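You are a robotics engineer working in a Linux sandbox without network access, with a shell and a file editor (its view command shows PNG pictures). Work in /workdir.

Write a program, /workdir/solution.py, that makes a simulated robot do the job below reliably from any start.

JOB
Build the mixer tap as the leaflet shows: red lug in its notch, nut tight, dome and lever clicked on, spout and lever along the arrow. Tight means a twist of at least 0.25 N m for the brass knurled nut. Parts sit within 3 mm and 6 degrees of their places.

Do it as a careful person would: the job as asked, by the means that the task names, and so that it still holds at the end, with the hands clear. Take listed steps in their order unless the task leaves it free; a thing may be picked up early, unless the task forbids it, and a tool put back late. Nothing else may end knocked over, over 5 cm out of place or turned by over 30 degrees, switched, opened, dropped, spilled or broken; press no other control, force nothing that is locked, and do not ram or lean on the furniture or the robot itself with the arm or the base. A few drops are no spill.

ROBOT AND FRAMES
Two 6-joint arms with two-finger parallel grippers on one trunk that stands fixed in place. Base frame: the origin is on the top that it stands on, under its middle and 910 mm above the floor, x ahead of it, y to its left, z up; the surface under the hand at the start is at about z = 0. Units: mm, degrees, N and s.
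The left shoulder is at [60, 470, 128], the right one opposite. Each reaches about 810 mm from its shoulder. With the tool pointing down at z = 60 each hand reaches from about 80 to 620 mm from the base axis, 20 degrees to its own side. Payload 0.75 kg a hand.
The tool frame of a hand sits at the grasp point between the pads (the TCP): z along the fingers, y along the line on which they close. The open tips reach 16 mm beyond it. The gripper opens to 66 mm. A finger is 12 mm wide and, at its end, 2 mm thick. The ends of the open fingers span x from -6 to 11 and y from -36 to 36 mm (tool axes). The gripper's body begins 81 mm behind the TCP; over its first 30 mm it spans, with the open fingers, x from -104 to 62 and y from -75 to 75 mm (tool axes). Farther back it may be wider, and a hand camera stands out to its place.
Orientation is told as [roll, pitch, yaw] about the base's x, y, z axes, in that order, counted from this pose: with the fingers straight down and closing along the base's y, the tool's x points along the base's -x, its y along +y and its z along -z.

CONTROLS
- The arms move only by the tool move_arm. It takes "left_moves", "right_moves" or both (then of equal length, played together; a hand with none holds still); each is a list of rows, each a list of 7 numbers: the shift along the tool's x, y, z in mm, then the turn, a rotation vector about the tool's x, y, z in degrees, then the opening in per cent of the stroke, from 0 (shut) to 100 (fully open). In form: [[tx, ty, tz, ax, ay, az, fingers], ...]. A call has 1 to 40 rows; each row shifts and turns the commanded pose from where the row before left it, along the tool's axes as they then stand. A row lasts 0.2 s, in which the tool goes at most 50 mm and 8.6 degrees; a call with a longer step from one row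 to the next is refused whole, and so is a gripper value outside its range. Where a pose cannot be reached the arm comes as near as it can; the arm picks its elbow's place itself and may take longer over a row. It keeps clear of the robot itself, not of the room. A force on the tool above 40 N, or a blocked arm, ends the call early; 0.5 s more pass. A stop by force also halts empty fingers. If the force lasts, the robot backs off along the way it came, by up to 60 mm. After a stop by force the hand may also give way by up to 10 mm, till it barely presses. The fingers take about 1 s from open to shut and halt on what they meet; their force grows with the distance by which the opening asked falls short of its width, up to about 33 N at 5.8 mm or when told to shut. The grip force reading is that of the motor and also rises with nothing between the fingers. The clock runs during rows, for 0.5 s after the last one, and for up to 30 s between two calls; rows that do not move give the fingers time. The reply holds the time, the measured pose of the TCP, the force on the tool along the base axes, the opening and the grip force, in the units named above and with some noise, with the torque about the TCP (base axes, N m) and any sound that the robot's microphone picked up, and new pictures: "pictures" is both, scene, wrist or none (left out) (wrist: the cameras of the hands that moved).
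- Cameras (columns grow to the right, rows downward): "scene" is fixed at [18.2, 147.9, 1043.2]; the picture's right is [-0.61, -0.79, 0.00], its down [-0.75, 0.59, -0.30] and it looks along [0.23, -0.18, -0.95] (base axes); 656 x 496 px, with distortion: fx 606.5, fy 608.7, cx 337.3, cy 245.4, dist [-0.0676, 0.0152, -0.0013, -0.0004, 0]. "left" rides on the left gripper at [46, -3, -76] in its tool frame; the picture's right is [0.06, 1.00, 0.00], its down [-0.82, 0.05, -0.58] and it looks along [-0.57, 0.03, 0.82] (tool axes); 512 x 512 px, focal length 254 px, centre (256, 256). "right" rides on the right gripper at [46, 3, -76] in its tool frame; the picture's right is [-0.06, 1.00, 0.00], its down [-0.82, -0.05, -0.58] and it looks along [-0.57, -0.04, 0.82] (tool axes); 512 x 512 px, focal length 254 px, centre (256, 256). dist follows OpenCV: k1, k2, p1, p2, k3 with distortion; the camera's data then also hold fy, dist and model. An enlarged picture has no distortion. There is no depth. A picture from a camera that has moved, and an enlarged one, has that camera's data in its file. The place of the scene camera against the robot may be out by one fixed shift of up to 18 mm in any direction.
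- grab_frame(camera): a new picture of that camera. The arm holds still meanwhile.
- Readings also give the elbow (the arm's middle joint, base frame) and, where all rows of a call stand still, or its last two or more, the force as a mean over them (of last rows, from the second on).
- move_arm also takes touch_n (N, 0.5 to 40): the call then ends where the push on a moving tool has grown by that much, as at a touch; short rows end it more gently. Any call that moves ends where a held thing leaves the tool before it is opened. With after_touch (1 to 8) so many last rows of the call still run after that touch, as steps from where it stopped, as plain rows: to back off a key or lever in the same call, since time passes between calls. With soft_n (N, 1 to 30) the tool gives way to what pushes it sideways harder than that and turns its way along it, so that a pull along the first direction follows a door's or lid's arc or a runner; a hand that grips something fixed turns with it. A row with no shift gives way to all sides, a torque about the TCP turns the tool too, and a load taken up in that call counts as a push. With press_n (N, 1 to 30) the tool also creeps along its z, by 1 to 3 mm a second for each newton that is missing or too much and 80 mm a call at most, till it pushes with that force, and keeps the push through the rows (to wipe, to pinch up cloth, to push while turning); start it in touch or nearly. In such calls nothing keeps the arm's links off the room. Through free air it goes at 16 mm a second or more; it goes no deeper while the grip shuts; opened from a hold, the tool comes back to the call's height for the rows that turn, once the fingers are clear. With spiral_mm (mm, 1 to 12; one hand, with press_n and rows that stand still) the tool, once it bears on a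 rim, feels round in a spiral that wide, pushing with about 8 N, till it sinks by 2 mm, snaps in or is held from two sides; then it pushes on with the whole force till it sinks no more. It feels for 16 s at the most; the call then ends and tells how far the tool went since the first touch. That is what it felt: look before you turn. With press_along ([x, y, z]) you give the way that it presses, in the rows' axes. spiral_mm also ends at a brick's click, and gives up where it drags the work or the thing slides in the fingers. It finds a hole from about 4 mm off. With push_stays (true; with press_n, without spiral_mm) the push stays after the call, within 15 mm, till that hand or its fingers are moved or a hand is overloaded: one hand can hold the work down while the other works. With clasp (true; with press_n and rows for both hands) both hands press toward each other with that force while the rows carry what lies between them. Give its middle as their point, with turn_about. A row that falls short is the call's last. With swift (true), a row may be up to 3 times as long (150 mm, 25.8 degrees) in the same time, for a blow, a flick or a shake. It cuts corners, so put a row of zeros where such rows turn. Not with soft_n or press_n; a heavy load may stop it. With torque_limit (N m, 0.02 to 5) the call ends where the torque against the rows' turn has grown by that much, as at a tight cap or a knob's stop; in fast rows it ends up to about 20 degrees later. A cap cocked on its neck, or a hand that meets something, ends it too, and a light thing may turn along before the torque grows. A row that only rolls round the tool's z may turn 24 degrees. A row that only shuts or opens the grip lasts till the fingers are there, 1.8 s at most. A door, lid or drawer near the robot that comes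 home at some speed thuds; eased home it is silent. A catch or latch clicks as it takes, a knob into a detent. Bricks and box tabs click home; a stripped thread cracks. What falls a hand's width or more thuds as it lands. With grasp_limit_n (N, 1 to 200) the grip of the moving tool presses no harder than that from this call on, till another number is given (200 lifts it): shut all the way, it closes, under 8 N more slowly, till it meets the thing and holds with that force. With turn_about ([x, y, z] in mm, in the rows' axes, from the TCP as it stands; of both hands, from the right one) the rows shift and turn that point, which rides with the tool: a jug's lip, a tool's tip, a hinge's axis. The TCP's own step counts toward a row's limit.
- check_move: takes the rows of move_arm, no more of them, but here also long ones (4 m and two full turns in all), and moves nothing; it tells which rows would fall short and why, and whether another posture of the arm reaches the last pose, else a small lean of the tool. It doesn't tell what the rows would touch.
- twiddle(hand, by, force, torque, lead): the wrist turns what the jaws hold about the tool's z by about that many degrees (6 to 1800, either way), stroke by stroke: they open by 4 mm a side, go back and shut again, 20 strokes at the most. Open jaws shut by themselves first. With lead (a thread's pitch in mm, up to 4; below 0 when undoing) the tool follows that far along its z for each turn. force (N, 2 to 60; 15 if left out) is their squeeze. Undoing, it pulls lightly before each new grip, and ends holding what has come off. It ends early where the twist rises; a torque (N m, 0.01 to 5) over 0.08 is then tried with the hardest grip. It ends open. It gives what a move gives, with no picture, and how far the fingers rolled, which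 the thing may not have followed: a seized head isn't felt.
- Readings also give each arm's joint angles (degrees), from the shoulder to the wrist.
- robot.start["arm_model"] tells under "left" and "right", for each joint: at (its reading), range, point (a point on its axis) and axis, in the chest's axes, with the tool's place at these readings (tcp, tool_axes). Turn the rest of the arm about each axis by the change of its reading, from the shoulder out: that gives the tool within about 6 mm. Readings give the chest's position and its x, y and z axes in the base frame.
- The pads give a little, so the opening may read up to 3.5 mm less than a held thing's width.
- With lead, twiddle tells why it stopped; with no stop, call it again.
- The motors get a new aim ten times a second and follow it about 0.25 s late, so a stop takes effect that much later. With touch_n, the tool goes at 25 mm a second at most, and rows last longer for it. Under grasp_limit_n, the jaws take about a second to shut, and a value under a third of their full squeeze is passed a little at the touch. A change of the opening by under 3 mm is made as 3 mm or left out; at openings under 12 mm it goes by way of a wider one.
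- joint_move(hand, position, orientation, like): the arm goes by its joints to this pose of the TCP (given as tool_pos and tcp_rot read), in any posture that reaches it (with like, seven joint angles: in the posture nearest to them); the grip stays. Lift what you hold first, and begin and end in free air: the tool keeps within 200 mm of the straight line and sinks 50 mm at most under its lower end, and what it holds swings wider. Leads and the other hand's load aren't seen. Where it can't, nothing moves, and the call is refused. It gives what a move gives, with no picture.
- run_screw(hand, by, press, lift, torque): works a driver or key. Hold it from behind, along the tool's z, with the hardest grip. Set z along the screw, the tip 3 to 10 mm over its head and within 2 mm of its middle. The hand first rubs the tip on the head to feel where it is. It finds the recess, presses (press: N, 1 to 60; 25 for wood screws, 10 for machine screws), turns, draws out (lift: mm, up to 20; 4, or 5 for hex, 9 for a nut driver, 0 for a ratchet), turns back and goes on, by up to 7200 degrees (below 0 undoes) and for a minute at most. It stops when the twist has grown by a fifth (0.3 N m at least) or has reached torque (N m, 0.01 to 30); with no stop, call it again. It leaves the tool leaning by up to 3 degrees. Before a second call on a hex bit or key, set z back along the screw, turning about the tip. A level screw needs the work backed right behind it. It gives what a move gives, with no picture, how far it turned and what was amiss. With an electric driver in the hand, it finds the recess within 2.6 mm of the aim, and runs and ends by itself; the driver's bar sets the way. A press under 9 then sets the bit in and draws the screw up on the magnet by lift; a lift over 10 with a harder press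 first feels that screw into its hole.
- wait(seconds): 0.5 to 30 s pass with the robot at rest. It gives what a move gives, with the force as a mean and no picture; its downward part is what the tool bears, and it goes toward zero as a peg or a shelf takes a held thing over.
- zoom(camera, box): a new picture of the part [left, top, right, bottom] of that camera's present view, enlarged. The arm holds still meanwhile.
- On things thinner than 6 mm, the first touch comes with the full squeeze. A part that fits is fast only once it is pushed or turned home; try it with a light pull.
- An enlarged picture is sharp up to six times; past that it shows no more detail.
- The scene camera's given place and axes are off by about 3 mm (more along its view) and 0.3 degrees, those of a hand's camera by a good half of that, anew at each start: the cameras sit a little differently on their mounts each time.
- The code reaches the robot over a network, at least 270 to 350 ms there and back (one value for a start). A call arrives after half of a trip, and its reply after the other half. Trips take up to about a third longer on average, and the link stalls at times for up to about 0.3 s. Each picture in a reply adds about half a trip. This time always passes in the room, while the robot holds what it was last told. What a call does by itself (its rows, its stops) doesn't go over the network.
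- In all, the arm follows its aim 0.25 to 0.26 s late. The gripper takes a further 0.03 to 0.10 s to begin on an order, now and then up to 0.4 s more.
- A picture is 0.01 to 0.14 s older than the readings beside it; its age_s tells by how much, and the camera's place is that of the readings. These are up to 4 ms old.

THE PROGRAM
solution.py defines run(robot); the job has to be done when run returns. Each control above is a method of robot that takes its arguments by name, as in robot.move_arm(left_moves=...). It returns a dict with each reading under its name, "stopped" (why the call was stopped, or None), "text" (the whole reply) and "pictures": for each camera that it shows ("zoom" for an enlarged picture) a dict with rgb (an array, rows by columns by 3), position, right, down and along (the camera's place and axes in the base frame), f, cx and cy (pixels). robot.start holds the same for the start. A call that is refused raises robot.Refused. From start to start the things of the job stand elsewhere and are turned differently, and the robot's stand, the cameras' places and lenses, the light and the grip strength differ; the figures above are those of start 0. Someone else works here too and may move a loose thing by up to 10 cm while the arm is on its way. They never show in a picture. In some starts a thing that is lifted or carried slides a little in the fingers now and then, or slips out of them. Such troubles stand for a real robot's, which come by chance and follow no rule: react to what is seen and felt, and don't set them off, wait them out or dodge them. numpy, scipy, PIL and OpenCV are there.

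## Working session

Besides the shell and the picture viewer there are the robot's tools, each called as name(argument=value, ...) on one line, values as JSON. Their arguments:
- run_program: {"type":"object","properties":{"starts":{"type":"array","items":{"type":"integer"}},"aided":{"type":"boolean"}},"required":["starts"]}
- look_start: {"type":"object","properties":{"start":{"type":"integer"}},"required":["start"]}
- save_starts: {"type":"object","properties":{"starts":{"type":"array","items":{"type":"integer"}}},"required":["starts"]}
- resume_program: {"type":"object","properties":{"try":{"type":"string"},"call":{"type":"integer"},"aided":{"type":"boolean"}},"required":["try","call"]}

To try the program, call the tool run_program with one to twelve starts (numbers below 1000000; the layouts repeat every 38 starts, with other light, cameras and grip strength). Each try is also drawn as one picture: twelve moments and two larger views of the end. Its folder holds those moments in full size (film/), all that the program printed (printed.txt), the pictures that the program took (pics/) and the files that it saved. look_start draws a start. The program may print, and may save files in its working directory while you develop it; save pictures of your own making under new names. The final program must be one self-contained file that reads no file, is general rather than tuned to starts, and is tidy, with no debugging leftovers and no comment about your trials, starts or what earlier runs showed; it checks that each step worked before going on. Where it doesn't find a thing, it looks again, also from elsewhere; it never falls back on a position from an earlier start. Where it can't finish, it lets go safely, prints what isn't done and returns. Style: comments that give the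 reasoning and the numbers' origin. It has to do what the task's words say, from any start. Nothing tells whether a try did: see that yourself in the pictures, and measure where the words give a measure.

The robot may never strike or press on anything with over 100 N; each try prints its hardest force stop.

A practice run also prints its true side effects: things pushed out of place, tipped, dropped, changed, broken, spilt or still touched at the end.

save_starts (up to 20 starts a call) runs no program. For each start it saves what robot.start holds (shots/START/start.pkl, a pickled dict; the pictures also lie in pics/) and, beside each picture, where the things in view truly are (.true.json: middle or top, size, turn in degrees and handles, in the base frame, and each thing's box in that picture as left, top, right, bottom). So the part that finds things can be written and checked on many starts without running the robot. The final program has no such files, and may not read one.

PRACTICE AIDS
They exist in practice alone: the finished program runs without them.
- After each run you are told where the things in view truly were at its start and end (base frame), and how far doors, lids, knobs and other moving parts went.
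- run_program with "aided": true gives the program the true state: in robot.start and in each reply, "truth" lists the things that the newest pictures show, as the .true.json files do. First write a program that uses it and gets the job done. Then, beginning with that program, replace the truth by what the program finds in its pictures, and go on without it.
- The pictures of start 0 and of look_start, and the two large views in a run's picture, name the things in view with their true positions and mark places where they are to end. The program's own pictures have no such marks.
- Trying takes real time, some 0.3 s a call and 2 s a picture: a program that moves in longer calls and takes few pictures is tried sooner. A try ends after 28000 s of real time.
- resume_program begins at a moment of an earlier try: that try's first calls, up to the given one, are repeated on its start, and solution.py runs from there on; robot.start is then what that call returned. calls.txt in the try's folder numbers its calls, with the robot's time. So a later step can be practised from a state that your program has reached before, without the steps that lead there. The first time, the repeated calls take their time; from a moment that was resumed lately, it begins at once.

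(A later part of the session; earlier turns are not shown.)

View /workdir/v/p0.png

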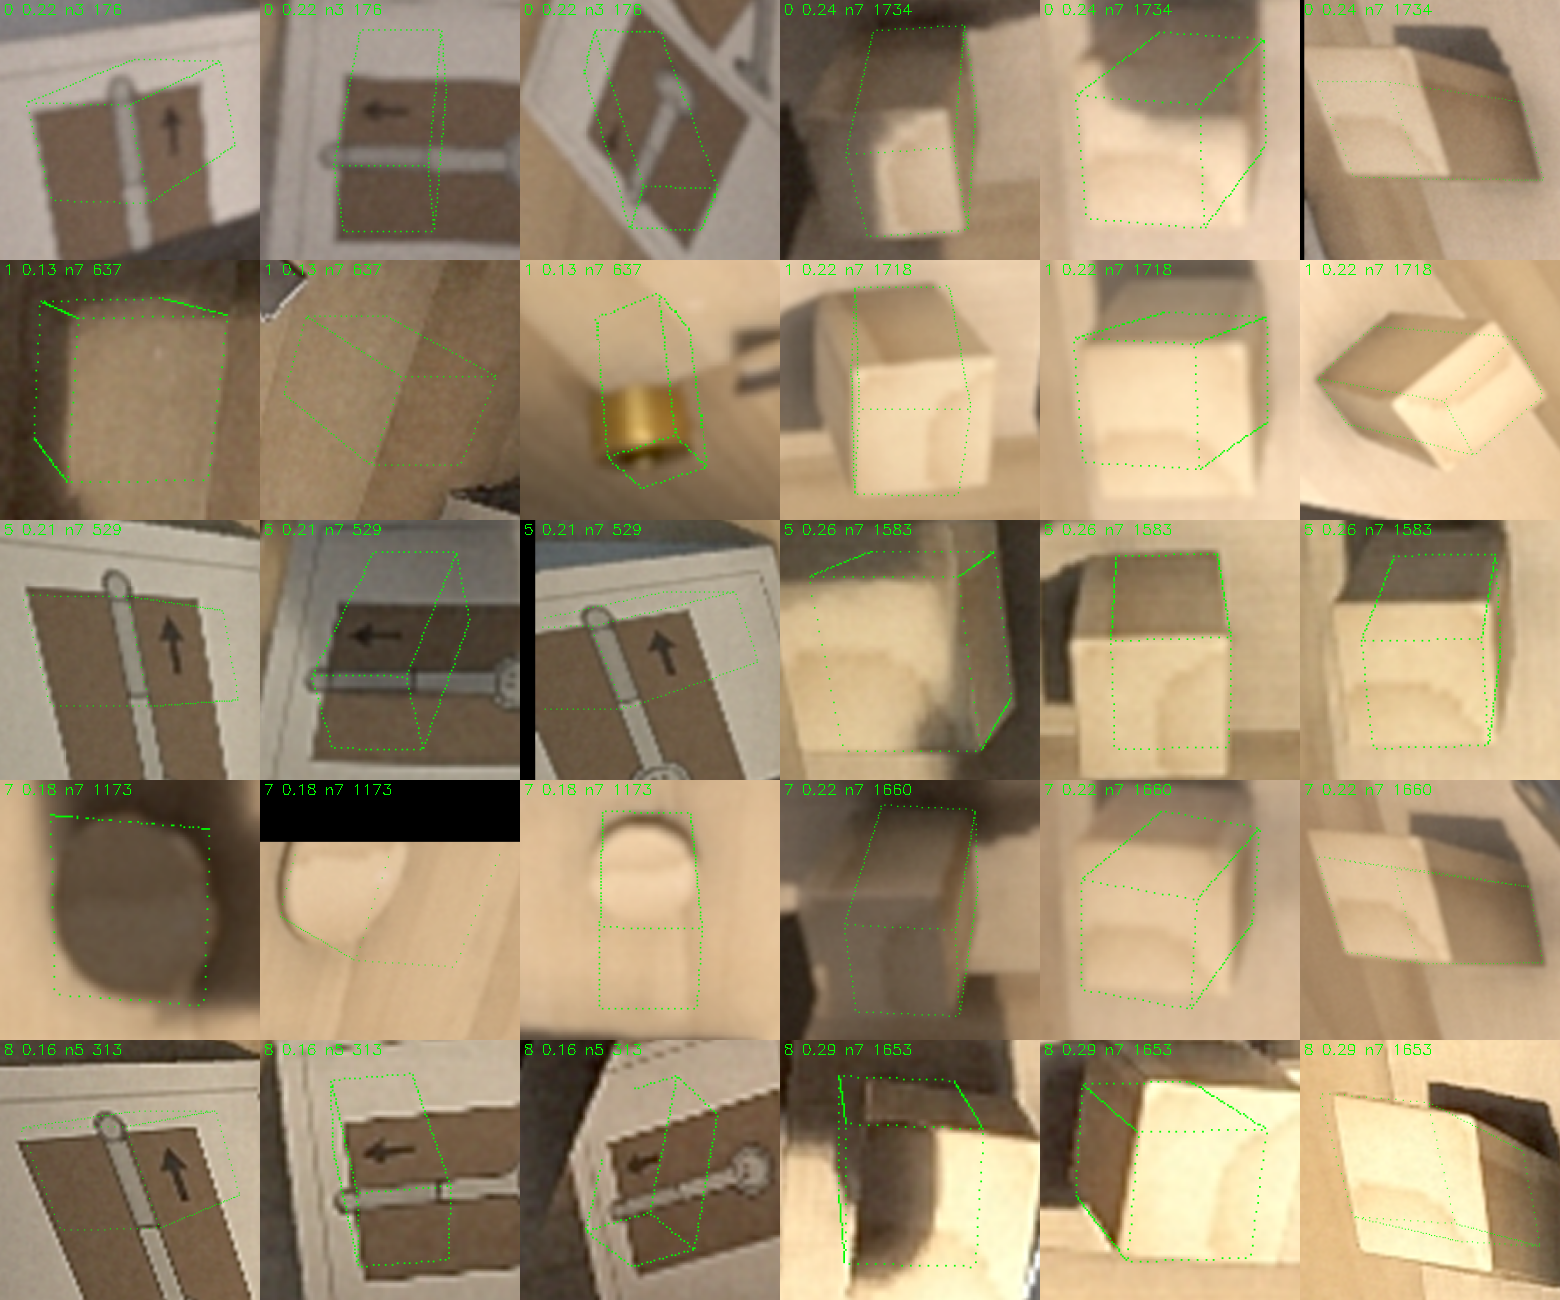

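```bash
cd /workdir && ls -la . src dev && wc -l src/*.py && cat dev/build.sh && cat src/a_geo.py src/b_shape.py
```

```text
.:
total 136
drwxr-xr-x 10 agent agent  4096 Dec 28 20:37 .
drwxr-xr-x 22 root  root   4096 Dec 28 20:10 ..
drwxr-xr-x  2 agent agent  4096 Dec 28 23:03 __pycache__
drwxr-xr-x  2 agent agent  4096 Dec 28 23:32 dev
drwxr-xr-x  2 agent agent  4096 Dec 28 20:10 pics
drwxr-xr-x 45 agent agent  4096 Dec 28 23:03 runs
drwxr-xr-x 42 agent agent  4096 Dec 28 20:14 shots
-rw-r--r--  1 agent agent 98202 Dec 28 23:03 solution.py
drwxr-xr-x  2 agent agent  4096 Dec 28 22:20 src
drwxr-xr-x  3 agent agent  4096 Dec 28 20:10 start0
drwxr-xr-x  2 agent agent  4096 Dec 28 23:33 v

dev:
total 420
drwxr-xr-x  2 agent agent   4096 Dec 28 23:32 .
drwxr-xr-x 10 agent agent   4096 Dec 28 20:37 ..
-rw-r--r--  1 agent agent   1880 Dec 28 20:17 base.py
-rw-r--r--  1 agent agent 221730 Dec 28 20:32 blockfits.pkl
-rwxr-xr-x  1 agent agent    220 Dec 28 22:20 build.sh
-rw-r--r--  1 agent agent    324 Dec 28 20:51 close1.py
-rw-r--r--  1 agent agent   1285 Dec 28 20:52 close2.py
-rw-r--r--  1 agent agent    899 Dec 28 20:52 close3.py
-rw-r--r--  1 agent agent   3639 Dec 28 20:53 close4.py
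-rw-r--r--  1 agent agent  14275 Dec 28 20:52 closeposes.pkl
-rw-r--r--  1 agent agent   1187 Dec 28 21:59 det0.py
-rw-r--r--  1 agent agent   1288 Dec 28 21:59 det1.py
-rw-r--r--  1 agent agent    641 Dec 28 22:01 det2.py
-rw-r--r--  1 agent agent   1534 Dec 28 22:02 det3.py
-rw-r--r--  1 agent agent   1120 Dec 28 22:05 det4.py
-rw-r--r--  1 agent agent    750 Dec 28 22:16 det5.py
-rw-r--r--  1 agent agent   1849 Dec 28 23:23 det6.py
-rw-r--r--  1 agent agent   1636 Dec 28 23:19 det7.py
-rw-r--r--  1 agent agent   1133 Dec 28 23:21 det8.py
-rw-r--r--  1 agent agent   1654 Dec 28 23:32 det9.py
-rw-r--r--  1 agent agent   1890 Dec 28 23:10 dv.py
-rw-r--r--  1 agent agent    371 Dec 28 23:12 ed.py
-rw-r--r--  1 agent agent   1848 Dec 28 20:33 err2.py
-rw-r--r--  1 agent agent   1577 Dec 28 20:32 errmodel.py
-rw-r--r--  1 agent agent    684 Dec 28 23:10 ev1.py
-rw-r--r--  1 agent agent   3832 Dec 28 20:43 geom.py
-rw-r--r--  1 agent agent   1774 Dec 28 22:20 hooks.py
-rw-r--r--  1 agent agent    462 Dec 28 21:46 lay.py
-rw-r--r--  1 agent agent    735 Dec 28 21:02 leaf.py
-rwxr-xr-x  1 agent agent    343 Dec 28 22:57 lg.sh
-rw-r--r--  1 agent agent    639 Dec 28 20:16 mont.py
-rw-r--r--  1 agent agent   1472 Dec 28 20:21 ortho.py
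-rwxr-xr-x  1 agent agent    279 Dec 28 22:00 par.sh
-rw-r--r--  1 agent agent   1514 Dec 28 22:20 plan.py
-rw-r--r--  1 agent agent   1063 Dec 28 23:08 probe2.py
-rw-r--r--  1 agent agent   1357 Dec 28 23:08 probe3.py
-rw-r--r--  1 agent agent   1172 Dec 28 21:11 showp.py
-rw-r--r--  1 agent agent    415 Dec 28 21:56 sv.py
-rw-r--r--  1 agent agent   1003 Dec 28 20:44 t_close.py
-rw-r--r--  1 agent agent   1829 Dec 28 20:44 t_common.py
-rw-r--r--  1 agent agent   1628 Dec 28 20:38 t_fric.py
-rw-r--r--  1 agent agent   1217 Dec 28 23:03 t_probe.py
-rw-r--r--  1 agent agent    980 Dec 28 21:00 t_settle.py
-rw-r--r--  1 agent agent   1283 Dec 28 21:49 t_survey.py
-rw-r--r--  1 agent agent   8958 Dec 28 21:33 t_x1.py
-rw-r--r--  1 agent agent    807 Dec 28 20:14 tab.py

src:
total 128
drwxr-xr-x  2 agent agent  4096 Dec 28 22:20 .
drwxr-xr-x 10 agent agent  4096 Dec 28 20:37 ..
-rw-r--r--  1 agent agent  2195 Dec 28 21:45 a_geo.py
-rw-r--r--  1 agent agent  8417 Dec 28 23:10 b_shape.py
-rw-r--r--  1 agent agent  8735 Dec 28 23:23 c_fit.py
-rw-r--r--  1 agent agent 13121 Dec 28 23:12 d_arm.py
-rw-r--r--  1 agent agent  3235 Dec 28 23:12 e_parts.py
-rw-r--r--  1 agent agent  2764 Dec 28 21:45 f_calib.py
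-rw-r--r--  1 agent agent  4951 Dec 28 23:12 g_room.py
-rw-r--r--  1 agent agent  7357 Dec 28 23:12 h_grasp.py
-rw-r--r--  1 agent agent  9048 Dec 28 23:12 i_search.py
-rw-r--r--  1 agent agent 12043 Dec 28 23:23 j_bench.py
-rw-r--r--  1 agent agent 25888 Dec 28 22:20 k_job.py
   91 src/a_geo.py
  190 src/b_shape.py
  163 src/c_fit.py
  267 src/d_arm.py
   48 src/e_parts.py
   52 src/f_calib.py
  101 src/g_room.py
  135 src/h_grasp.py
  160 src/i_search.py
  229 src/j_bench.py
  518 src/k_job.py
 1954 total
#!/bin/bash
# usage: build.sh [extra files] -> solution.py (development build, with hooks)
cd /workdir; (for f in src/[a-y]_*.py dev/hooks.py "$@"; do cat $f; echo; done) > solution.py; python3 -m py_compile solution.py
import copy
import itertools
import re
from collections import namedtuple

import cv2
import numpy as np
from scipy.optimize import least_squares
from scipy.spatial.distance import cdist
from scipy.spatial.transform import Rotation

# ---------------------------------------------------------------------------------------------
# Poses: 4 x 4 matrices, millimetres and degrees
# ---------------------------------------------------------------------------------------------
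X, Y, Z = np.eye(3)


def unit(v):
    v = np.asarray(v, float)
    return v / np.maximum(np.linalg.norm(v, axis=-1, keepdims=True), 1e-12)


def frame(origin=(0, 0, 0), axes=None):
    pose = np.eye(4)
    pose[:3, 3] = origin
    if axes is not None:
        pose[:3, :3] = axes
    return pose


def shift(x=0.0, y=0.0, z=0.0):
    return frame((x, y, z))


def turn(axis, degrees=1.0):
    """Turn about an axis through the origin; the axis's length scales the angle."""
    return frame(axes=Rotation.from_rotvec(np.multiply(axis, degrees), degrees=True).as_matrix())


def inv(pose):
    return frame(-pose[:3, :3].T @ pose[:3, 3], pose[:3, :3].T)


def carry(pose, points):
    return np.asarray(points, float) @ pose[:3, :3].T + pose[:3, 3]


def rotvec(pose):
    return Rotation.from_matrix(pose[:3, :3]).as_rotvec(degrees=True)


def twist(six):
    """Pose of a shift (first three numbers) and a rotation vector (last three)."""
    return frame(six[:3]) @ turn(six[3:])


def untwist(pose):
    return np.r_[pose[:3, 3], rotvec(pose)]


def wrap(degrees):
    return (degrees + 180.0) % 360.0 - 180.0


def bearing(v):
    return np.degrees(np.arctan2(v[1], v[0]))


def heading(degrees):
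    return np.array([np.cos(np.radians(degrees)), np.sin(np.radians(degrees)), 0.0])


def angle_between(a, b):
    return np.degrees(np.arccos(np.clip(unit(a) @ unit(b), -1, 1)))


def frame_zx(origin, z, x):
    """Frame with this z axis whose x axis comes as near to the given one as it can."""
    z = unit(z)
    y = unit(np.cross(z, x))
    return frame(origin, np.column_stack([np.cross(y, z), y, z]))


def tilt(pose):
    return angle_between(pose[:3, 2], Z)


def yaw(pose):
    return bearing(pose[:3, 0])


# ---------------------------------------------------------------------------------------------
# Shapes: they tell which edges a camera sees, and which lines of sight they block
# ---------------------------------------------------------------------------------------------
SKIN = 0.3  # solids are thinned by this much, so that they do not hide their own edges


def _span(start, along, low, high):
    """Stretch of t in which start + t * along lies between low and high."""
    along = np.where(np.abs(along) < 1e-9, 1e-9, along)
    a, b = (low - start) / along, (high - start) / along
    return np.minimum(a, b), np.maximum(a, b)


def _span_round(start, along, radius):
    """Stretch of t in which the line lies within the radius of the z axis."""
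    a = np.maximum((along[:, :2] ** 2).sum(1), 1e-12)
    b = (start[:, :2] * along[:, :2]).sum(1)
    disc = b * b - a * ((start[:, :2] ** 2).sum(1) - radius ** 2)
    root = np.sqrt(np.maximum(disc, 0))
    return np.where(disc > 0, (-b - root) / a, 9.0), np.where(disc > 0, (-b + root) / a, -9.0)


def _outside(excess):
    """Signed distance to a solid, from how far a point lies beyond each pair of its faces."""
    return np.linalg.norm(np.maximum(excess, 0), axis=-1) + np.minimum(excess.max(-1), 0)


def _line(a, b, step):
    n = max(1, int(round(np.linalg.norm(b - a) / step)))
    return a + np.outer((np.arange(n) + 0.5) / n, b - a), np.tile(unit(b - a), (n, 1))


class Lathe:
    """Body of revolution about z. The outer and inner walls are rows of (radius, z, weight)
    from the foot up; the weight tells how surely the crease at that place shows in a picture."""

    def __init__(self, outer, inner=(), at=None, outline=1.0):
        self.at = np.eye(4) if at is None else at
        self.outline = outline
        outer, inner = np.array(outer, float), np.array(inner, float).reshape(-1, 3)
        if not len(inner):
            inner = np.array([(0, outer[0, 1], 0), (0, outer[-1, 1], 0)])
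        self.walls = len(outer) - 1
        self.loop = np.vstack([outer, inner[::-1]])
        run = np.roll(self.loop[:, :2], -1, 0) - self.loop[:, :2]
        self.normals = unit(np.column_stack([run[:, 1], -run[:, 0]]))
        levels = np.unique(self.loop[:, 1])
        self.rings = []
        for low, high in zip(levels, levels[1:]):
            ends = [low + 1e-3, high - 1e-3]
            self.rings.append((low + SKIN, high - SKIN,
                               np.interp(ends, inner[:, 1], inner[:, 0], 0, 0).max(),
                               np.interp(ends, outer[:, 1], outer[:, 0]).min()))

    def edges(self, eye, step):
        for i, (r, z, weight) in enumerate(self.loop):
            if r == 0:
                continue
            n = max(12, int(2 * np.pi * r / step))
            phi = (np.arange(n) + 0.5) * 2 * np.pi / n
            out = np.column_stack([np.cos(phi), np.sin(phi), np.zeros(n)])
            points = r * out + z * Z
            before, after = (((nr * out + nz * Z) * (eye - points)).sum(1) > 0
                             for nr, nz in self.normals[[i - 1, i]])
            weights = np.where(before & after, weight,
                               np.where(before | after, max(weight, self.outline / 2), 0))
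            yield points, np.cross(Z, out), weights
            nr, nz = self.normals[i]
            if i < self.walls and nr > 0.1:
                graze = (nr * r + nz * (z - eye[2])) / (nr * max(np.hypot(*eye[:2]), 1e-6))
                r2, z2 = self.loop[i + 1, :2]
                if abs(graze) < 1 and abs(z2 - z) > step / 2:
                    for sign in (1, -1):
                        side = heading(bearing(eye) + sign * np.degrees(np.arccos(graze)))
                        points, tangents = _line(r * side + z * Z, r2 * side + z2 * Z, step)
                        yield points, tangents, np.full(len(points), self.outline)

    def hides(self, points, eye):
        along = eye - points
        hidden = np.zeros(len(points), bool)
        for low, high, bore, radius in self.rings:
            if high > low:
                a, b = _span(points[:, 2], along[:, 2], low, high)
                c, d = _span_round(points, along, radius - SKIN)
                a, b = np.maximum(np.maximum(a, c), 0), np.minimum(np.minimum(b, d), 1)
                c, d = _span_round(points, along, bore + SKIN if bore else 0)
                hidden |= (a < b) & ((a < c) | (b > d))
        return hidden

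    def distance(self, points):
        low, high = self.loop[:, 1].min(), self.loop[:, 1].max()
        return _outside(np.stack([np.hypot(points[..., 0], points[..., 1]) - self.loop[:, 0].max(),
                                  np.abs(points[..., 2] - (low + high) / 2) - (high - low) / 2], -1))

    def skin(self):
        radii, levels = self.loop[:self.walls + 1, :2].T
        return [np.interp(z, levels, radii) * heading(a) + z * Z for a in range(0, 360, 45)
                for z in np.linspace(levels[0], levels[-1], 2 + int(np.ptp(levels) / 35))]


class Box:
    """Box between two corners."""

    def __init__(self, low, high, weight=1.0, at=None):
        self.at = np.eye(4) if at is None else at
        self.corners, self.weight = np.array([low, high], float), weight

    def edges(self, eye, step):
        facing = np.array([eye < self.corners[0], eye > self.corners[1]])
        for k in range(3):
            i, j = (k + 1) % 3, (k + 2) % 3
            for si, sj in ((0, 0), (0, 1), (1, 0), (1, 1)):
                if facing[si, i] or facing[sj, j]:
                    ends = self.corners.copy()
                    ends[:, i], ends[:, j] = self.corners[si, i], self.corners[sj, j]
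                    points, tangents = _line(*ends, step)
                    crease = facing[si, i] and facing[sj, j]
                    yield points, tangents, np.full(len(points), self.weight * (1 - 0.3 * crease))

    def hides(self, points, eye):
        a, b = _span(points, eye - points, self.corners[0] + SKIN, self.corners[1] - SKIN)
        return np.maximum(a.max(1), 0) < np.minimum(b.min(1), 1)

    def distance(self, points):
        return _outside(np.abs(points - self.corners.mean(0)) - np.ptp(self.corners, axis=0) / 2)

    def skin(self):
        return list(itertools.product(*self.corners.T))


class Wire:
    """A chain of edges that hides nothing. With a face, it is a mark seen from that side only."""

    def __init__(self, corners, weight=1.0, face=None):
        self.at = np.eye(4)
        self.corners, self.weight, self.face = np.array(corners, float), weight, face

    def edges(self, eye, step):
        if self.face is None or (eye - self.corners[0]) @ self.face > 0:
            for a, b in zip(self.corners, self.corners[1:]):
                points, tangents = _line(a, b, step)
                yield points, tangents, np.full(len(points), self.weight)

    def hides(self, points, eye):
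        return np.zeros(len(points), bool)

    def distance(self, points):
        return np.full(points.shape[:-1], np.inf)

    def skin(self):
        return list(self.corners[:1])


def placed(shapes, pose):
    """The same shapes, set at this pose."""
    shapes = [copy.copy(shape) for shape in shapes]
    for shape in shapes:
        shape.at = pose @ shape.at
    return shapes


def skin_of(shapes):
    """Some points all over the surface."""
    return np.vstack([carry(shape.at, shape.skin()) for shape in shapes])


def clear_of(shapes, points):
    """Each point's distance from the nearest of the shapes; below 0 inside."""
    return np.min([shape.distance(carry(inv(shape.at), points)) for shape in shapes], 0)


def hidden_by(shapes, points, eye):
    hidden = np.zeros(len(points), bool)
    for shape in shapes:
        back = inv(shape.at)
        hidden |= shape.hides(carry(back, points), carry(back, eye))
    return hidden


def seen_edges(shapes, eye, step):
    """Points on the edges that are seen from the eye, with their tangents, their weights and the
    numbers of their shapes."""
    found = [(carry(shape.at, p), t @ shape.at[:3, :3].T, w, np.full(len(w), k))
             for k, shape in enumerate(shapes) for p, t, w in shape.edges(carry(inv(shape.at), eye), step)]
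    points, tangents, weights, owners = (np.concatenate(part) for part in zip(*found))
    keep = weights > 0
    keep[keep] = ~hidden_by(shapes, points[keep], eye)
    return points[keep], tangents[keep], weights[keep], owners[keep]
```

```bash
cd /workdir && cat src/c_fit.py src/d_arm.py
```

```text
# ---------------------------------------------------------------------------------------------
# Pictures, and fitting a shape's edges to them
# ---------------------------------------------------------------------------------------------
def sample(image, pixels):
    """Image values at pixel coordinates; a pixel's middle is half a unit from its corner."""
    at = (pixels - 0.5).astype(np.float32)
    return cv2.remap(image, at[..., 0], at[..., 1], cv2.INTER_LINEAR,
                     borderMode=cv2.BORDER_REPLICATE)


class View:
    """A pinhole picture. pose is the camera's (x right, y down, z ahead); free marks the pixels
    that the fingers do not cover."""

    def __init__(self, picture, pose=None):
        self.rgb, self.f = picture["rgb"], float(picture["f"])
        self.centre = np.array([picture["cx"], picture["cy"]], float)
        self.size = np.array(self.rgb.shape[1::-1])
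        self.pose = pose if pose is not None else frame_zx(
            picture["position"], picture["along"], picture["right"])
        self.free = np.ones(self.rgb.shape[:2], np.uint8)
        self.slopes = {}

    def project(self, points):
        local = carry(inv(self.pose), points)
        return self.centre + self.f * local[..., :2] / np.maximum(local[..., 2:], 1.0)

    def rays(self, pixels):
        flat = (np.asarray(pixels, float) - self.centre) / self.f
        return np.concatenate([flat, np.ones_like(flat[..., :1])], -1) @ self.pose[:3, :3].T

    def on_level(self, pixels, z):
        rays = self.rays(pixels)
        return self.pose[:3, 3] + rays * (z - self.pose[2, 3]) / np.minimum(rays[..., 2:], -1e-3)

    def shows(self, pixels):
        at = np.clip(pixels, 0, self.size - 1).astype(int)
        inside = ((pixels > 2) & (pixels < self.size - 2)).all(-1)
        return inside & (self.free[at[..., 1], at[..., 0]] > 0)

    def without(self, shapes):
        """The same picture with these placed shapes masked, 4 mm generous."""
        view = copy.copy(self)
        view.free = self.free.copy()
        for shape in shapes:
            points = (skin_of([shape])[:, None] + 4 * np.vstack([np.eye(3), -np.eye(3)])).reshape(-1, 3)
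            if carry(inv(self.pose), points)[:, 2].min() > 20:
                cv2.fillConvexPoly(view.free, cv2.convexHull(self.project(points).astype(np.int32)), 0)
        return view

    def slope(self, blur):
        """Gradients of the logarithm of each colour: alike in light and in shadow. The 25 grey
        levels added keep the grain of dark places small."""
        if blur not in self.slopes:
            smooth = cv2.GaussianBlur(np.log(self.rgb.astype(np.float32) + 25), (0, 0), blur)
            self.slopes[blur] = [cv2.Sobel(smooth, -1, k, 1 - k, scale=2.5 * blur / 8)
                                 for k in (1, 0)]
        return self.slopes[blur]

    def edge_evidence(self, pixels, normals, blur):
        """0 to 1: how clearly an edge runs across these normals. The steps in the wood's grain
        are about 0.02 to 0.05 in the logarithm, those at a part's rim mostly over 0.15."""
        gx, gy = (sample(g, pixels) for g in self.slope(blur))
        nx, ny = normals[..., :1], normals[..., 1:]
        across, along = (np.sqrt((g ** 2).mean(-1)) for g in (gx * nx + gy * ny, gx * ny - gy * nx))
        step = np.maximum(across - 1.5 * along, 0)
        return step, step ** 2 / (step ** 2 + 0.09 ** 2)


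class Fit:
    """A fitted pose, the share of the expected edges that was found (score; weakest is that of
    the shape that fits worst), the length of the edges in view (seen, mm) and the covariance of
    a shift and turn in the shapes' own axes."""

    def __init__(self, pose, score=0.0, seen=0.0, cov=None, weakest=0.0):
        self.pose, self.score, self.seen, self.weakest = pose, score, seen, weakest
        self.cov = np.eye(6) * 1e4 if cov is None else cov
        # For ranking: a blade laid along some straight edge lacks its hub, a scrap in view says little.
        self.merit = np.sqrt(score * weakest) * seen / (seen + 60)


def _search_lines(shapes, pose, view, reach, step, others):
    """Edges that lie within reach (mm) to either side of the shape's edges. Gives their offsets
    (mm) and strengths, each line's weight, how a twist of the pose moves it, the size of a
    pixel there, and the number of its shape."""
    camera = inv(pose) @ view.pose
    eye = camera[:3, 3]
    points, tangents, weights, owners = seen_edges(shapes, eye, step)
    there = carry(pose, points)
    pixels = view.project(there)
    keep = view.shows(pixels) & ((points - eye) @ camera[:3, 2] > 20)
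    keep &= ~hidden_by(others, there, view.pose[:3, 3])
    if keep.sum() < 4:
        return None
    points, tangents, weights, pixels = points[keep], tangents[keep], weights[keep], pixels[keep]
    across = np.cross(unit(points - eye), tangents)
    weights = weights * np.linalg.norm(across, axis=1)
    across = unit(across)
    in_picture = across @ camera[:3, :2]
    scale = view.f / ((points - eye) @ camera[:3, 2]) / np.linalg.norm(in_picture, axis=1)
    normals = unit(in_picture)
    wide = max(reach * np.median(scale), 2.5)
    blur = 0.9 if wide < 14 else 1.6 if wide < 40 else 2.8
    gap = blur * 0.7
    offsets = np.arange(-np.ceil(wide / gap) - 1, np.ceil(wide / gap) + 2) * gap
    spots = pixels[:, None] + offsets[:, None] * normals[:, None]
    size, evidence = view.edge_evidence(spots, normals[:, None], blur)
    left, mid, right = size[:, :-2], size[:, 1:-1], size[:, 2:]
    strength = evidence[:, 1:-1] * ((mid > left) & (mid >= right) & view.shows(spots[:, 1:-1]))
    peak = offsets[1:-1] + gap * np.clip(
        (right - left) / np.maximum(2 * (2 * mid - left - right), 1e-6), -0.5, 0.5)
    best = np.argsort(-strength, 1)[:, :5]
    moves = np.hstack([across, np.radians(np.cross(points, across))])
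    return (np.take_along_axis(peak, best, 1) / scale[:, None],
            np.take_along_axis(strength, best, 1), weights, moves, 1 / scale, owners[keep])


def fit_shape(shapes, views, start, cov, reach=6.0, step=2.0, others=(), guesses=24, slack=0.12):
    """Fit the pose of the shapes to the views, from a start that is up to reach (mm) off.

    cov is the doubt in the start, as a covariance of a shift and turn in the shapes' axes.
    others are placed shapes that may stand in the way; slack (mm) is how far views may disagree.
    Each search line keeps several edges; many guesses settle among them, the best one goes on."""
    firm = np.linalg.inv(cov)
    random = np.random.default_rng(0)
    pose, result = start, Fit(start)
    reaches = [reach]
    while reaches[-1] > max(1.0, 4 * slack):
        reaches.append(reaches[-1] / 2.2)
    for reach in reaches + reaches[-1:]:
        lines = [_search_lines(shapes, pose, view, reach, step, others) for view in views]
        lines = [found for found in lines if found is not None]
        if not lines:
            return Fit(pose)
        offset, strength, weight, moves, pixel, owner = (np.concatenate(part) for part in zip(*lines))
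        # Errors are shared along an edge, so about 12 mm of it count as one measurement.
        weight = weight * step / 12.0
        pull = untwist(inv(pose) @ start)
        loose = firm + (moves.T * weight) @ moves / weight.sum() * 6 / (reach * 0.6) ** 2
        trials = random.multivariate_normal(np.zeros(6), np.linalg.inv(loose),
                                            guesses if reach > 1.0 else 1)
        trials[0] = 0
        for blur in np.geomspace(reach / 3, reach / 8, 6):
            sigma = np.hypot(np.hypot(blur, slack), 0.45 * pixel)
            miss = offset - (trials @ moves.T)[..., None]
            like = strength * np.exp(-0.5 * (miss / sigma[:, None]) ** 2)
            total = like.sum(-1)
            trust = weight / sigma ** 2 / (total + 0.3)
            normal = (moves.T * (trust * total)[:, None]) @ moves + firm
            push = (trust * (like * miss).sum(-1)) @ moves + (pull - trials) @ firm
            merit = (np.log(np.minimum(total, 1) + 0.3) @ weight
                     - 0.5 * (((trials - pull) @ firm) * (trials - pull)).sum(1))
            trials = trials + np.linalg.solve(normal, push[..., None])[..., 0]
        best = np.argmax(merit)
        pose = pose @ twist(trials[best])
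        found, lengths = (12.0 * np.bincount(owner, w) for w in (like[best].max(-1) * weight, weight))
        score = found.sum() / lengths.sum()
        weakest = np.min(found / np.maximum(lengths, 1), where=lengths > 80, initial=score)
        result = Fit(pose, score, lengths.sum(), np.linalg.inv(normal[best]), weakest)
        result.parts=[(round(float(a/max(b,1)),2),int(b)) for a,b in zip(found,lengths)]  #DBG
    return result


# ---------------------------------------------------------------------------------------------
# The arms
# ---------------------------------------------------------------------------------------------
DOWN = frame(axes=np.diag([-1.0, 1.0, -1.0]))  # the tool's axes at roll = pitch = yaw = 0
STROKE = 66.0
WRIST_TO_TOOL = np.array([[0.0, 0, 1], [0, 1, 0], [-1, 0, 0]])


def _about(k, degrees):
    c, s = np.cos(np.radians(degrees)), np.sin(np.radians(degrees))
    i, j = (k + 1) % 3, (k + 2) % 3
    axes = np.eye(3)
    axes[i, i], axes[i, j], axes[j, i], axes[j, j] = c, -s, s, c
    return axes


class Linkage:
    """Kinematics of one arm, from the robot's arm model: waist, shoulder, elbow and a wrist
    whose three axes meet. The left arm's waist and rolls count the other way round."""

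    MOVING = [0, 1, 3, 4, 5, 6]  # the model's third joint is fixed

    def __init__(self, model, chest):
        points = np.array(model["point"], float) + chest
        self.shoulder, elbow, wrist = points[1], points[3], points[5]
        self.upper = np.linalg.norm(elbow - self.shoulder)
        self.fore = np.linalg.norm(wrist - elbow)
        self.hand = np.linalg.norm(np.add(model["tcp"], chest) - wrist)
        self.crank = angle_between(elbow - self.shoulder, Z) * np.sign(
            np.cross(Z, elbow - self.shoulder) @ model["axis"][1]) - model["at"][1]
        self.sense = np.sign(model["axis"][0][2])
        self.limits = np.array(model["range"], float)[self.MOVING].T

    def joints(self, q):
        """Elbow, wrist and the tool's pose."""
        plane = _about(2, self.sense * q[0])
        elbow = self.shoulder + self.upper * (plane @ _about(1, q[1] + self.crank))[:, 2]
        fore = plane @ _about(1, q[1] + q[2] - 90)
        wrist = elbow + self.fore * fore[:, 0]
        axes = fore @ _about(0, self.sense * q[3]) @ _about(1, q[4]) @ _about(0, self.sense * q[5])
        return elbow, wrist, frame(wrist + self.hand * axes[:, 0], axes @ WRIST_TO_TOOL)

    def tool(self, q):
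        return self.joints(q)[2]

    def solve(self, pose, near=None):
        """Joint angles for a pose, limits aside, or None beyond reach. The wrist bends downward,
        unless angles are given to stay near to."""
        out = pose[:3, 3] - self.hand * pose[:3, 2] - self.shoulder
        span = np.linalg.norm(out)
        if not abs(self.upper - self.fore) + 1 < span < self.upper + self.fore - 1:
            return None
        lift = np.arccos((span ** 2 + self.upper ** 2 - self.fore ** 2) / (2 * span * self.upper))
        bend = np.arccos((span ** 2 - self.upper ** 2 - self.fore ** 2) / (2 * self.fore * self.upper))
        lean = angle_between(out, Z) - np.degrees(lift)
        q = np.array([self.sense * bearing(out), lean - self.crank, np.degrees(bend) + self.crank])
        rest = (_about(2, bearing(out)) @ _about(1, q[1] + q[2] - 90)).T @ pose[:3, :3] @ WRIST_TO_TOOL.T
        ways = [np.r_[q, self.sense * bearing((-s * rest[2, 0], s * rest[1, 0])),
                      s * angle_between(rest[:, 0], X),
                      self.sense * bearing((s * rest[0, 2], s * rest[0, 1]))] for s in (1, -1)]
        if near is None:
            return ways[0]
        return min((near + wrap(way - near) for way in ways), key=lambda way: np.abs(way - near).sum())

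    def margin(self, q):
        """Degrees to the nearest joint limit."""
        return -1.0 if q is None else min((q - self.limits[0]).min(), (self.limits[1] - q).min())


def steps_along(poses, speed, spin):
    """Shifts and turns, as move_arm takes them, that lead through the poses in straight lines."""
    steps = []
    for a, b in zip(poses, poses[1:]):
        way = untwist(inv(a) @ b)
        n = int(max(np.linalg.norm(way[:3]) / speed, np.linalg.norm(way[3:]) / spin)) + 1
        steps += [np.r_[carry(turn(way[3:], -k / n), way[:3]), way[3:]] / n for k in range(n)]
    return steps


def finger_edges(gap):
    """Outline of the fingers as the hand's camera sees it, in the tool's axes. The corners were
    triangulated from pictures at several openings."""
    wires = []
    for side in (1, -1):
        back, nose, tip, heel, root = [(x, side * (gap / 2 + y), z) for x, y, z in (
            (19.5, 25.9, -39), (8.25, 1.9, 16), (8.25, 0, 15.9), (-1.5, 0, 15.8), (-27.5, 7.9, -55))]
        wires += [Wire([back, nose]), Wire([tip, heel], 2.0), Wire([heel, root])]
    return wires


class Trouble(Exception):
    """A step has gone wrong; it may be tried again."""


class Missing(Trouble):
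    """The thing of this name is not where it should be."""


class Lost(Exception):
    """The job cannot go on."""


class Hand:
    """One arm with its gripper and camera. All poses are true ones: the joints' zero errors and
    the camera's seat, once measured, are applied to the readings and taken off the commands."""

    # A joint stays behind its command, by friction. These degrees are a good half of what small
    # moves show: the rest creeps away, and too much would make the corrections overshoot.
    DRAG = np.array([0.08, 0.38, 0.22, 0.05, 0.08, 0.05])

    def __init__(self, robot, name):
        self.robot, self.name = robot, name
        self.side = 1 if name == "left" else -1
        self.links = Linkage(robot.start["arm_model"][name], robot.start["chest position"][2] * Z)
        self.park = self.links.solve(shift(300, 470 * self.side, 300) @ DOWN)
        self.zero = np.zeros(6)
        self.lag = np.zeros(6)
        self.opening = STROKE
        self.load = None  # name of the part in the fingers
        self.hold = None  # its pose in the tool's axes
        self.width = None  # its width between the pads
        self.snaps = 0  # how many were heard so far
        self.barred = []  # poses from which the robot has kept this arm, to spare itself
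        self.read(robot.start)
        # The camera's place as the task gives it. A picture's stated pose is this one, carried by
        # the readings, plus a fixed error; so a picture also tells the readings of its moment.
        self.nominal = frame_zx((46.46, -2.78 * self.side, -76.1),
                                (-0.574, 0.0343 * self.side, 0.8181), (0.0597 * self.side, 0.9982, 0))
        self.mount = self.nominal
        stated = View(robot.start["pictures"][name]).pose
        carried = self.links.tool(self.q) @ self.nominal
        self.stated_error = carried[:3, 3] - stated[:3, 3], carried[:3, :3] @ stated[:3, :3].T

    def read(self, reply):
        self.reply = reply
        self.gap = reply[self.name + "_finger_gap"]
        self.force = np.array(reply.get(self.name + "_mean force", reply[self.name + "_force"]))
        self.torque = np.array(reply[self.name + "_wrist_torque"])
        self.snaps += bool(re.search("heard:.*(snap|click)", reply["text"]))
        axes = Rotation.from_euler("xyz", reply[self.name + "_tcp_rot"], degrees=True).as_matrix()
        self.q = np.array(reply[self.name + "_joint angles"])[Linkage.MOVING]
        self._refine(frame(reply[self.name + "_tool_pos"], axes) @ DOWN)

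    def _refine(self, pose):
        """The pose is read more finely than the joints (0.1 degree is 0.7 mm at arm's length)."""
        q = self.links.solve(pose, self.q)
        if q is not None and np.abs(q - self.q).max() < 2:
            self.q = q

    @property
    def joints(self):
        return self.q + self.zero

    @property
    def pose(self):
        return self.links.tool(self.joints)

    def move(self, steps, **options):
        """Rows of shifts and turns, at the present opening. Gives the reason of a stop, or None."""
        rows = np.column_stack([steps, np.full(len(steps), 100 * self.opening / STROKE)])
        for part in np.array_split(rows, (len(rows) + 39) // 40):
            self.read(self.robot.move_arm(**{self.name + "_moves": part.tolist()}, **options))
            heard(self)  #DBG
            if self.reply["stopped"]:
                self.lag = np.zeros(6)
                return self.reply["stopped"]
        return None

    def follow(self, path, speed=35.0, spin=8.0, drag=DRAG, **options):
        """Go through these joint angles, speed mm and spin degrees a row at most. Each joint is
        told to go on by its drag. Gives True where a limit among the options ended the move."""
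        here, lag, aims = self.q, self.lag, [self.q + self.lag]
        for q in path:
            way = q - self.zero - here
            lag = np.where(np.abs(way) > 0.07, np.sign(way) * drag, lag)
            here = q - self.zero
            aims.append(here + lag)
        steps = steps_along([self.links.tool(q) for q in aims], speed, spin)
        stopped = self.move(steps + [np.zeros(6)], **options)
        if stopped and not (options and "grew" in stopped):
            raise Trouble(stopped)
        if not stopped:
            self.lag = np.clip(aims[-1] - self.q, -self.DRAG, self.DRAG)
        goal = self.links.tool(path[-1])
        if "out of reach" in self.reply["text"] and np.linalg.norm(untwist(inv(goal) @ self.pose)) > 6:
            self.barred.append(goal)
            raise Trouble("the robot keeps its arm from going there")
        return bool(stopped)

    def line(self, goal, speed=10.0):
        """Go to a pose in a straight line."""
        path = straight(self.links, self.joints, goal, speed, speed / 3)
        if path is None:
            raise Trouble("a pose is out of reach")
        self.follow(path, speed * 1.6, min(speed / 2, 8))

    def settle(self, goal, within=1.0, point=(0, 0, 0)):
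        """Correct by the readings until a point that rides with the tool is where the goal has
        it. Height counts a third. The joints move in steps of up to 1 mm, so it may take tries."""
        for _ in range(8):
            miss = np.r_[(carry(self.pose, point) - carry(goal, point)) * [1, 1, 0.33],
                         0.7 * rotvec(inv(goal) @ self.pose)]
            if np.linalg.norm(miss) < within:
                break
            self.line(goal, 6.0)

    def press(self, way, newtons, rows, turned=0.0, **options):
        """Push along a direction of the base frame, turning about it by so many degrees."""
        along = self.links.tool(self.q)[:3, :3].T @ way
        self.move([np.r_[0, 0, 0, along * turned / rows]] * rows, press_n=float(newtons),
                  press_along=along.tolist(), **options)
        self.lag = np.zeros(6)

    def grip(self, opening):
        self.opening = opening
        if self.move(np.zeros((3, 6))):
            self.move(np.zeros((3, 6)))  # a stop by force halts the fingers, and takes the load off

    def look(self, points=None, border=6.0):
        """A picture; with points, an enlarged one that holds them and a border (mm) round them."""
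        if points is None:
            return self.view(self.robot.grab_frame(camera=self.name)["pictures"][self.name])
        local = carry(inv(self.pose @ self.mount), points)
        local = np.vstack([local + border * way for way in (X, -X, Y, -Y, Z, -Z)])
        pixels = np.clip(256 + 254 * local[:, :2] / np.maximum(local[:, 2:], 20), 0, 512)
        half = int(np.clip(np.ptp(pixels, axis=0).max() / 2, 48, 256))
        u, v = np.clip((pixels.min(0) + pixels.max(0)) / 2, half, 512 - half).astype(int).tolist()
        box = [u - half, v - half, u + half, v + half]
        return self.view(self.robot.zoom(camera=self.name, box=box)["pictures"]["zoom"])

    def view(self, picture):
        stated = View(picture).pose
        offset, axes = self.stated_error
        self._refine(frame(stated[:3, 3] + offset, axes @ stated[:3, :3]) @ inv(self.nominal))
        view = View(picture, self.pose @ self.mount)
        view.hand, view.q = self, self.q
        for side in (1, -1):
            # Each finger's outline, 2 mm generous, continued out of the picture.
            outline = [(x, side * (self.gap / 2 + y), z) for x, y, z in (
                (10, -2, 18), (21, 26, -37), (31, 26, -45), (31, 150, -45), (-60, 150, -70),
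                (-60, 8, -70), (-28, 6, -55), (-3, -2, 17))]
            cv2.fillPoly(view.free, [view.project(carry(self.pose, outline)).astype(np.int32)], 0)
        return view


def straight(links, q, goal, speed, spin):
    """Joint angles along the straight line from the posture q to a pose, or None."""
    start = links.tool(q)
    way = untwist(inv(start) @ goal)
    n = int(max(np.linalg.norm(way[:3]) / speed, np.linalg.norm(way[3:]) / spin)) + 1
    path = [q]
    for k in range(1, n + 1):
        path.append(links.solve(start @ twist(way * k / n), path[-1]))
        if links.margin(path[-1]) < 0:
            return None
    return path[1:]


def swing(links, q, goal, speed=28.0, spin=7.0):
    """Joint angles of an even move of all joints, in steps that fit into one row each."""
    poses = [links.tool(q + (goal - q) * k / 8) for k in range(9)]
    steps = np.array([untwist(inv(a) @ b) for a, b in zip(poses, poses[1:])])
    n = int(8.5 * max(np.linalg.norm(steps[:, :3], axis=1).max() / speed,
                      np.linalg.norm(steps[:, 3:], axis=1).max() / spin)) + 1
    return [q + (goal - q) * k / n for k in range(1, n + 1)]
```

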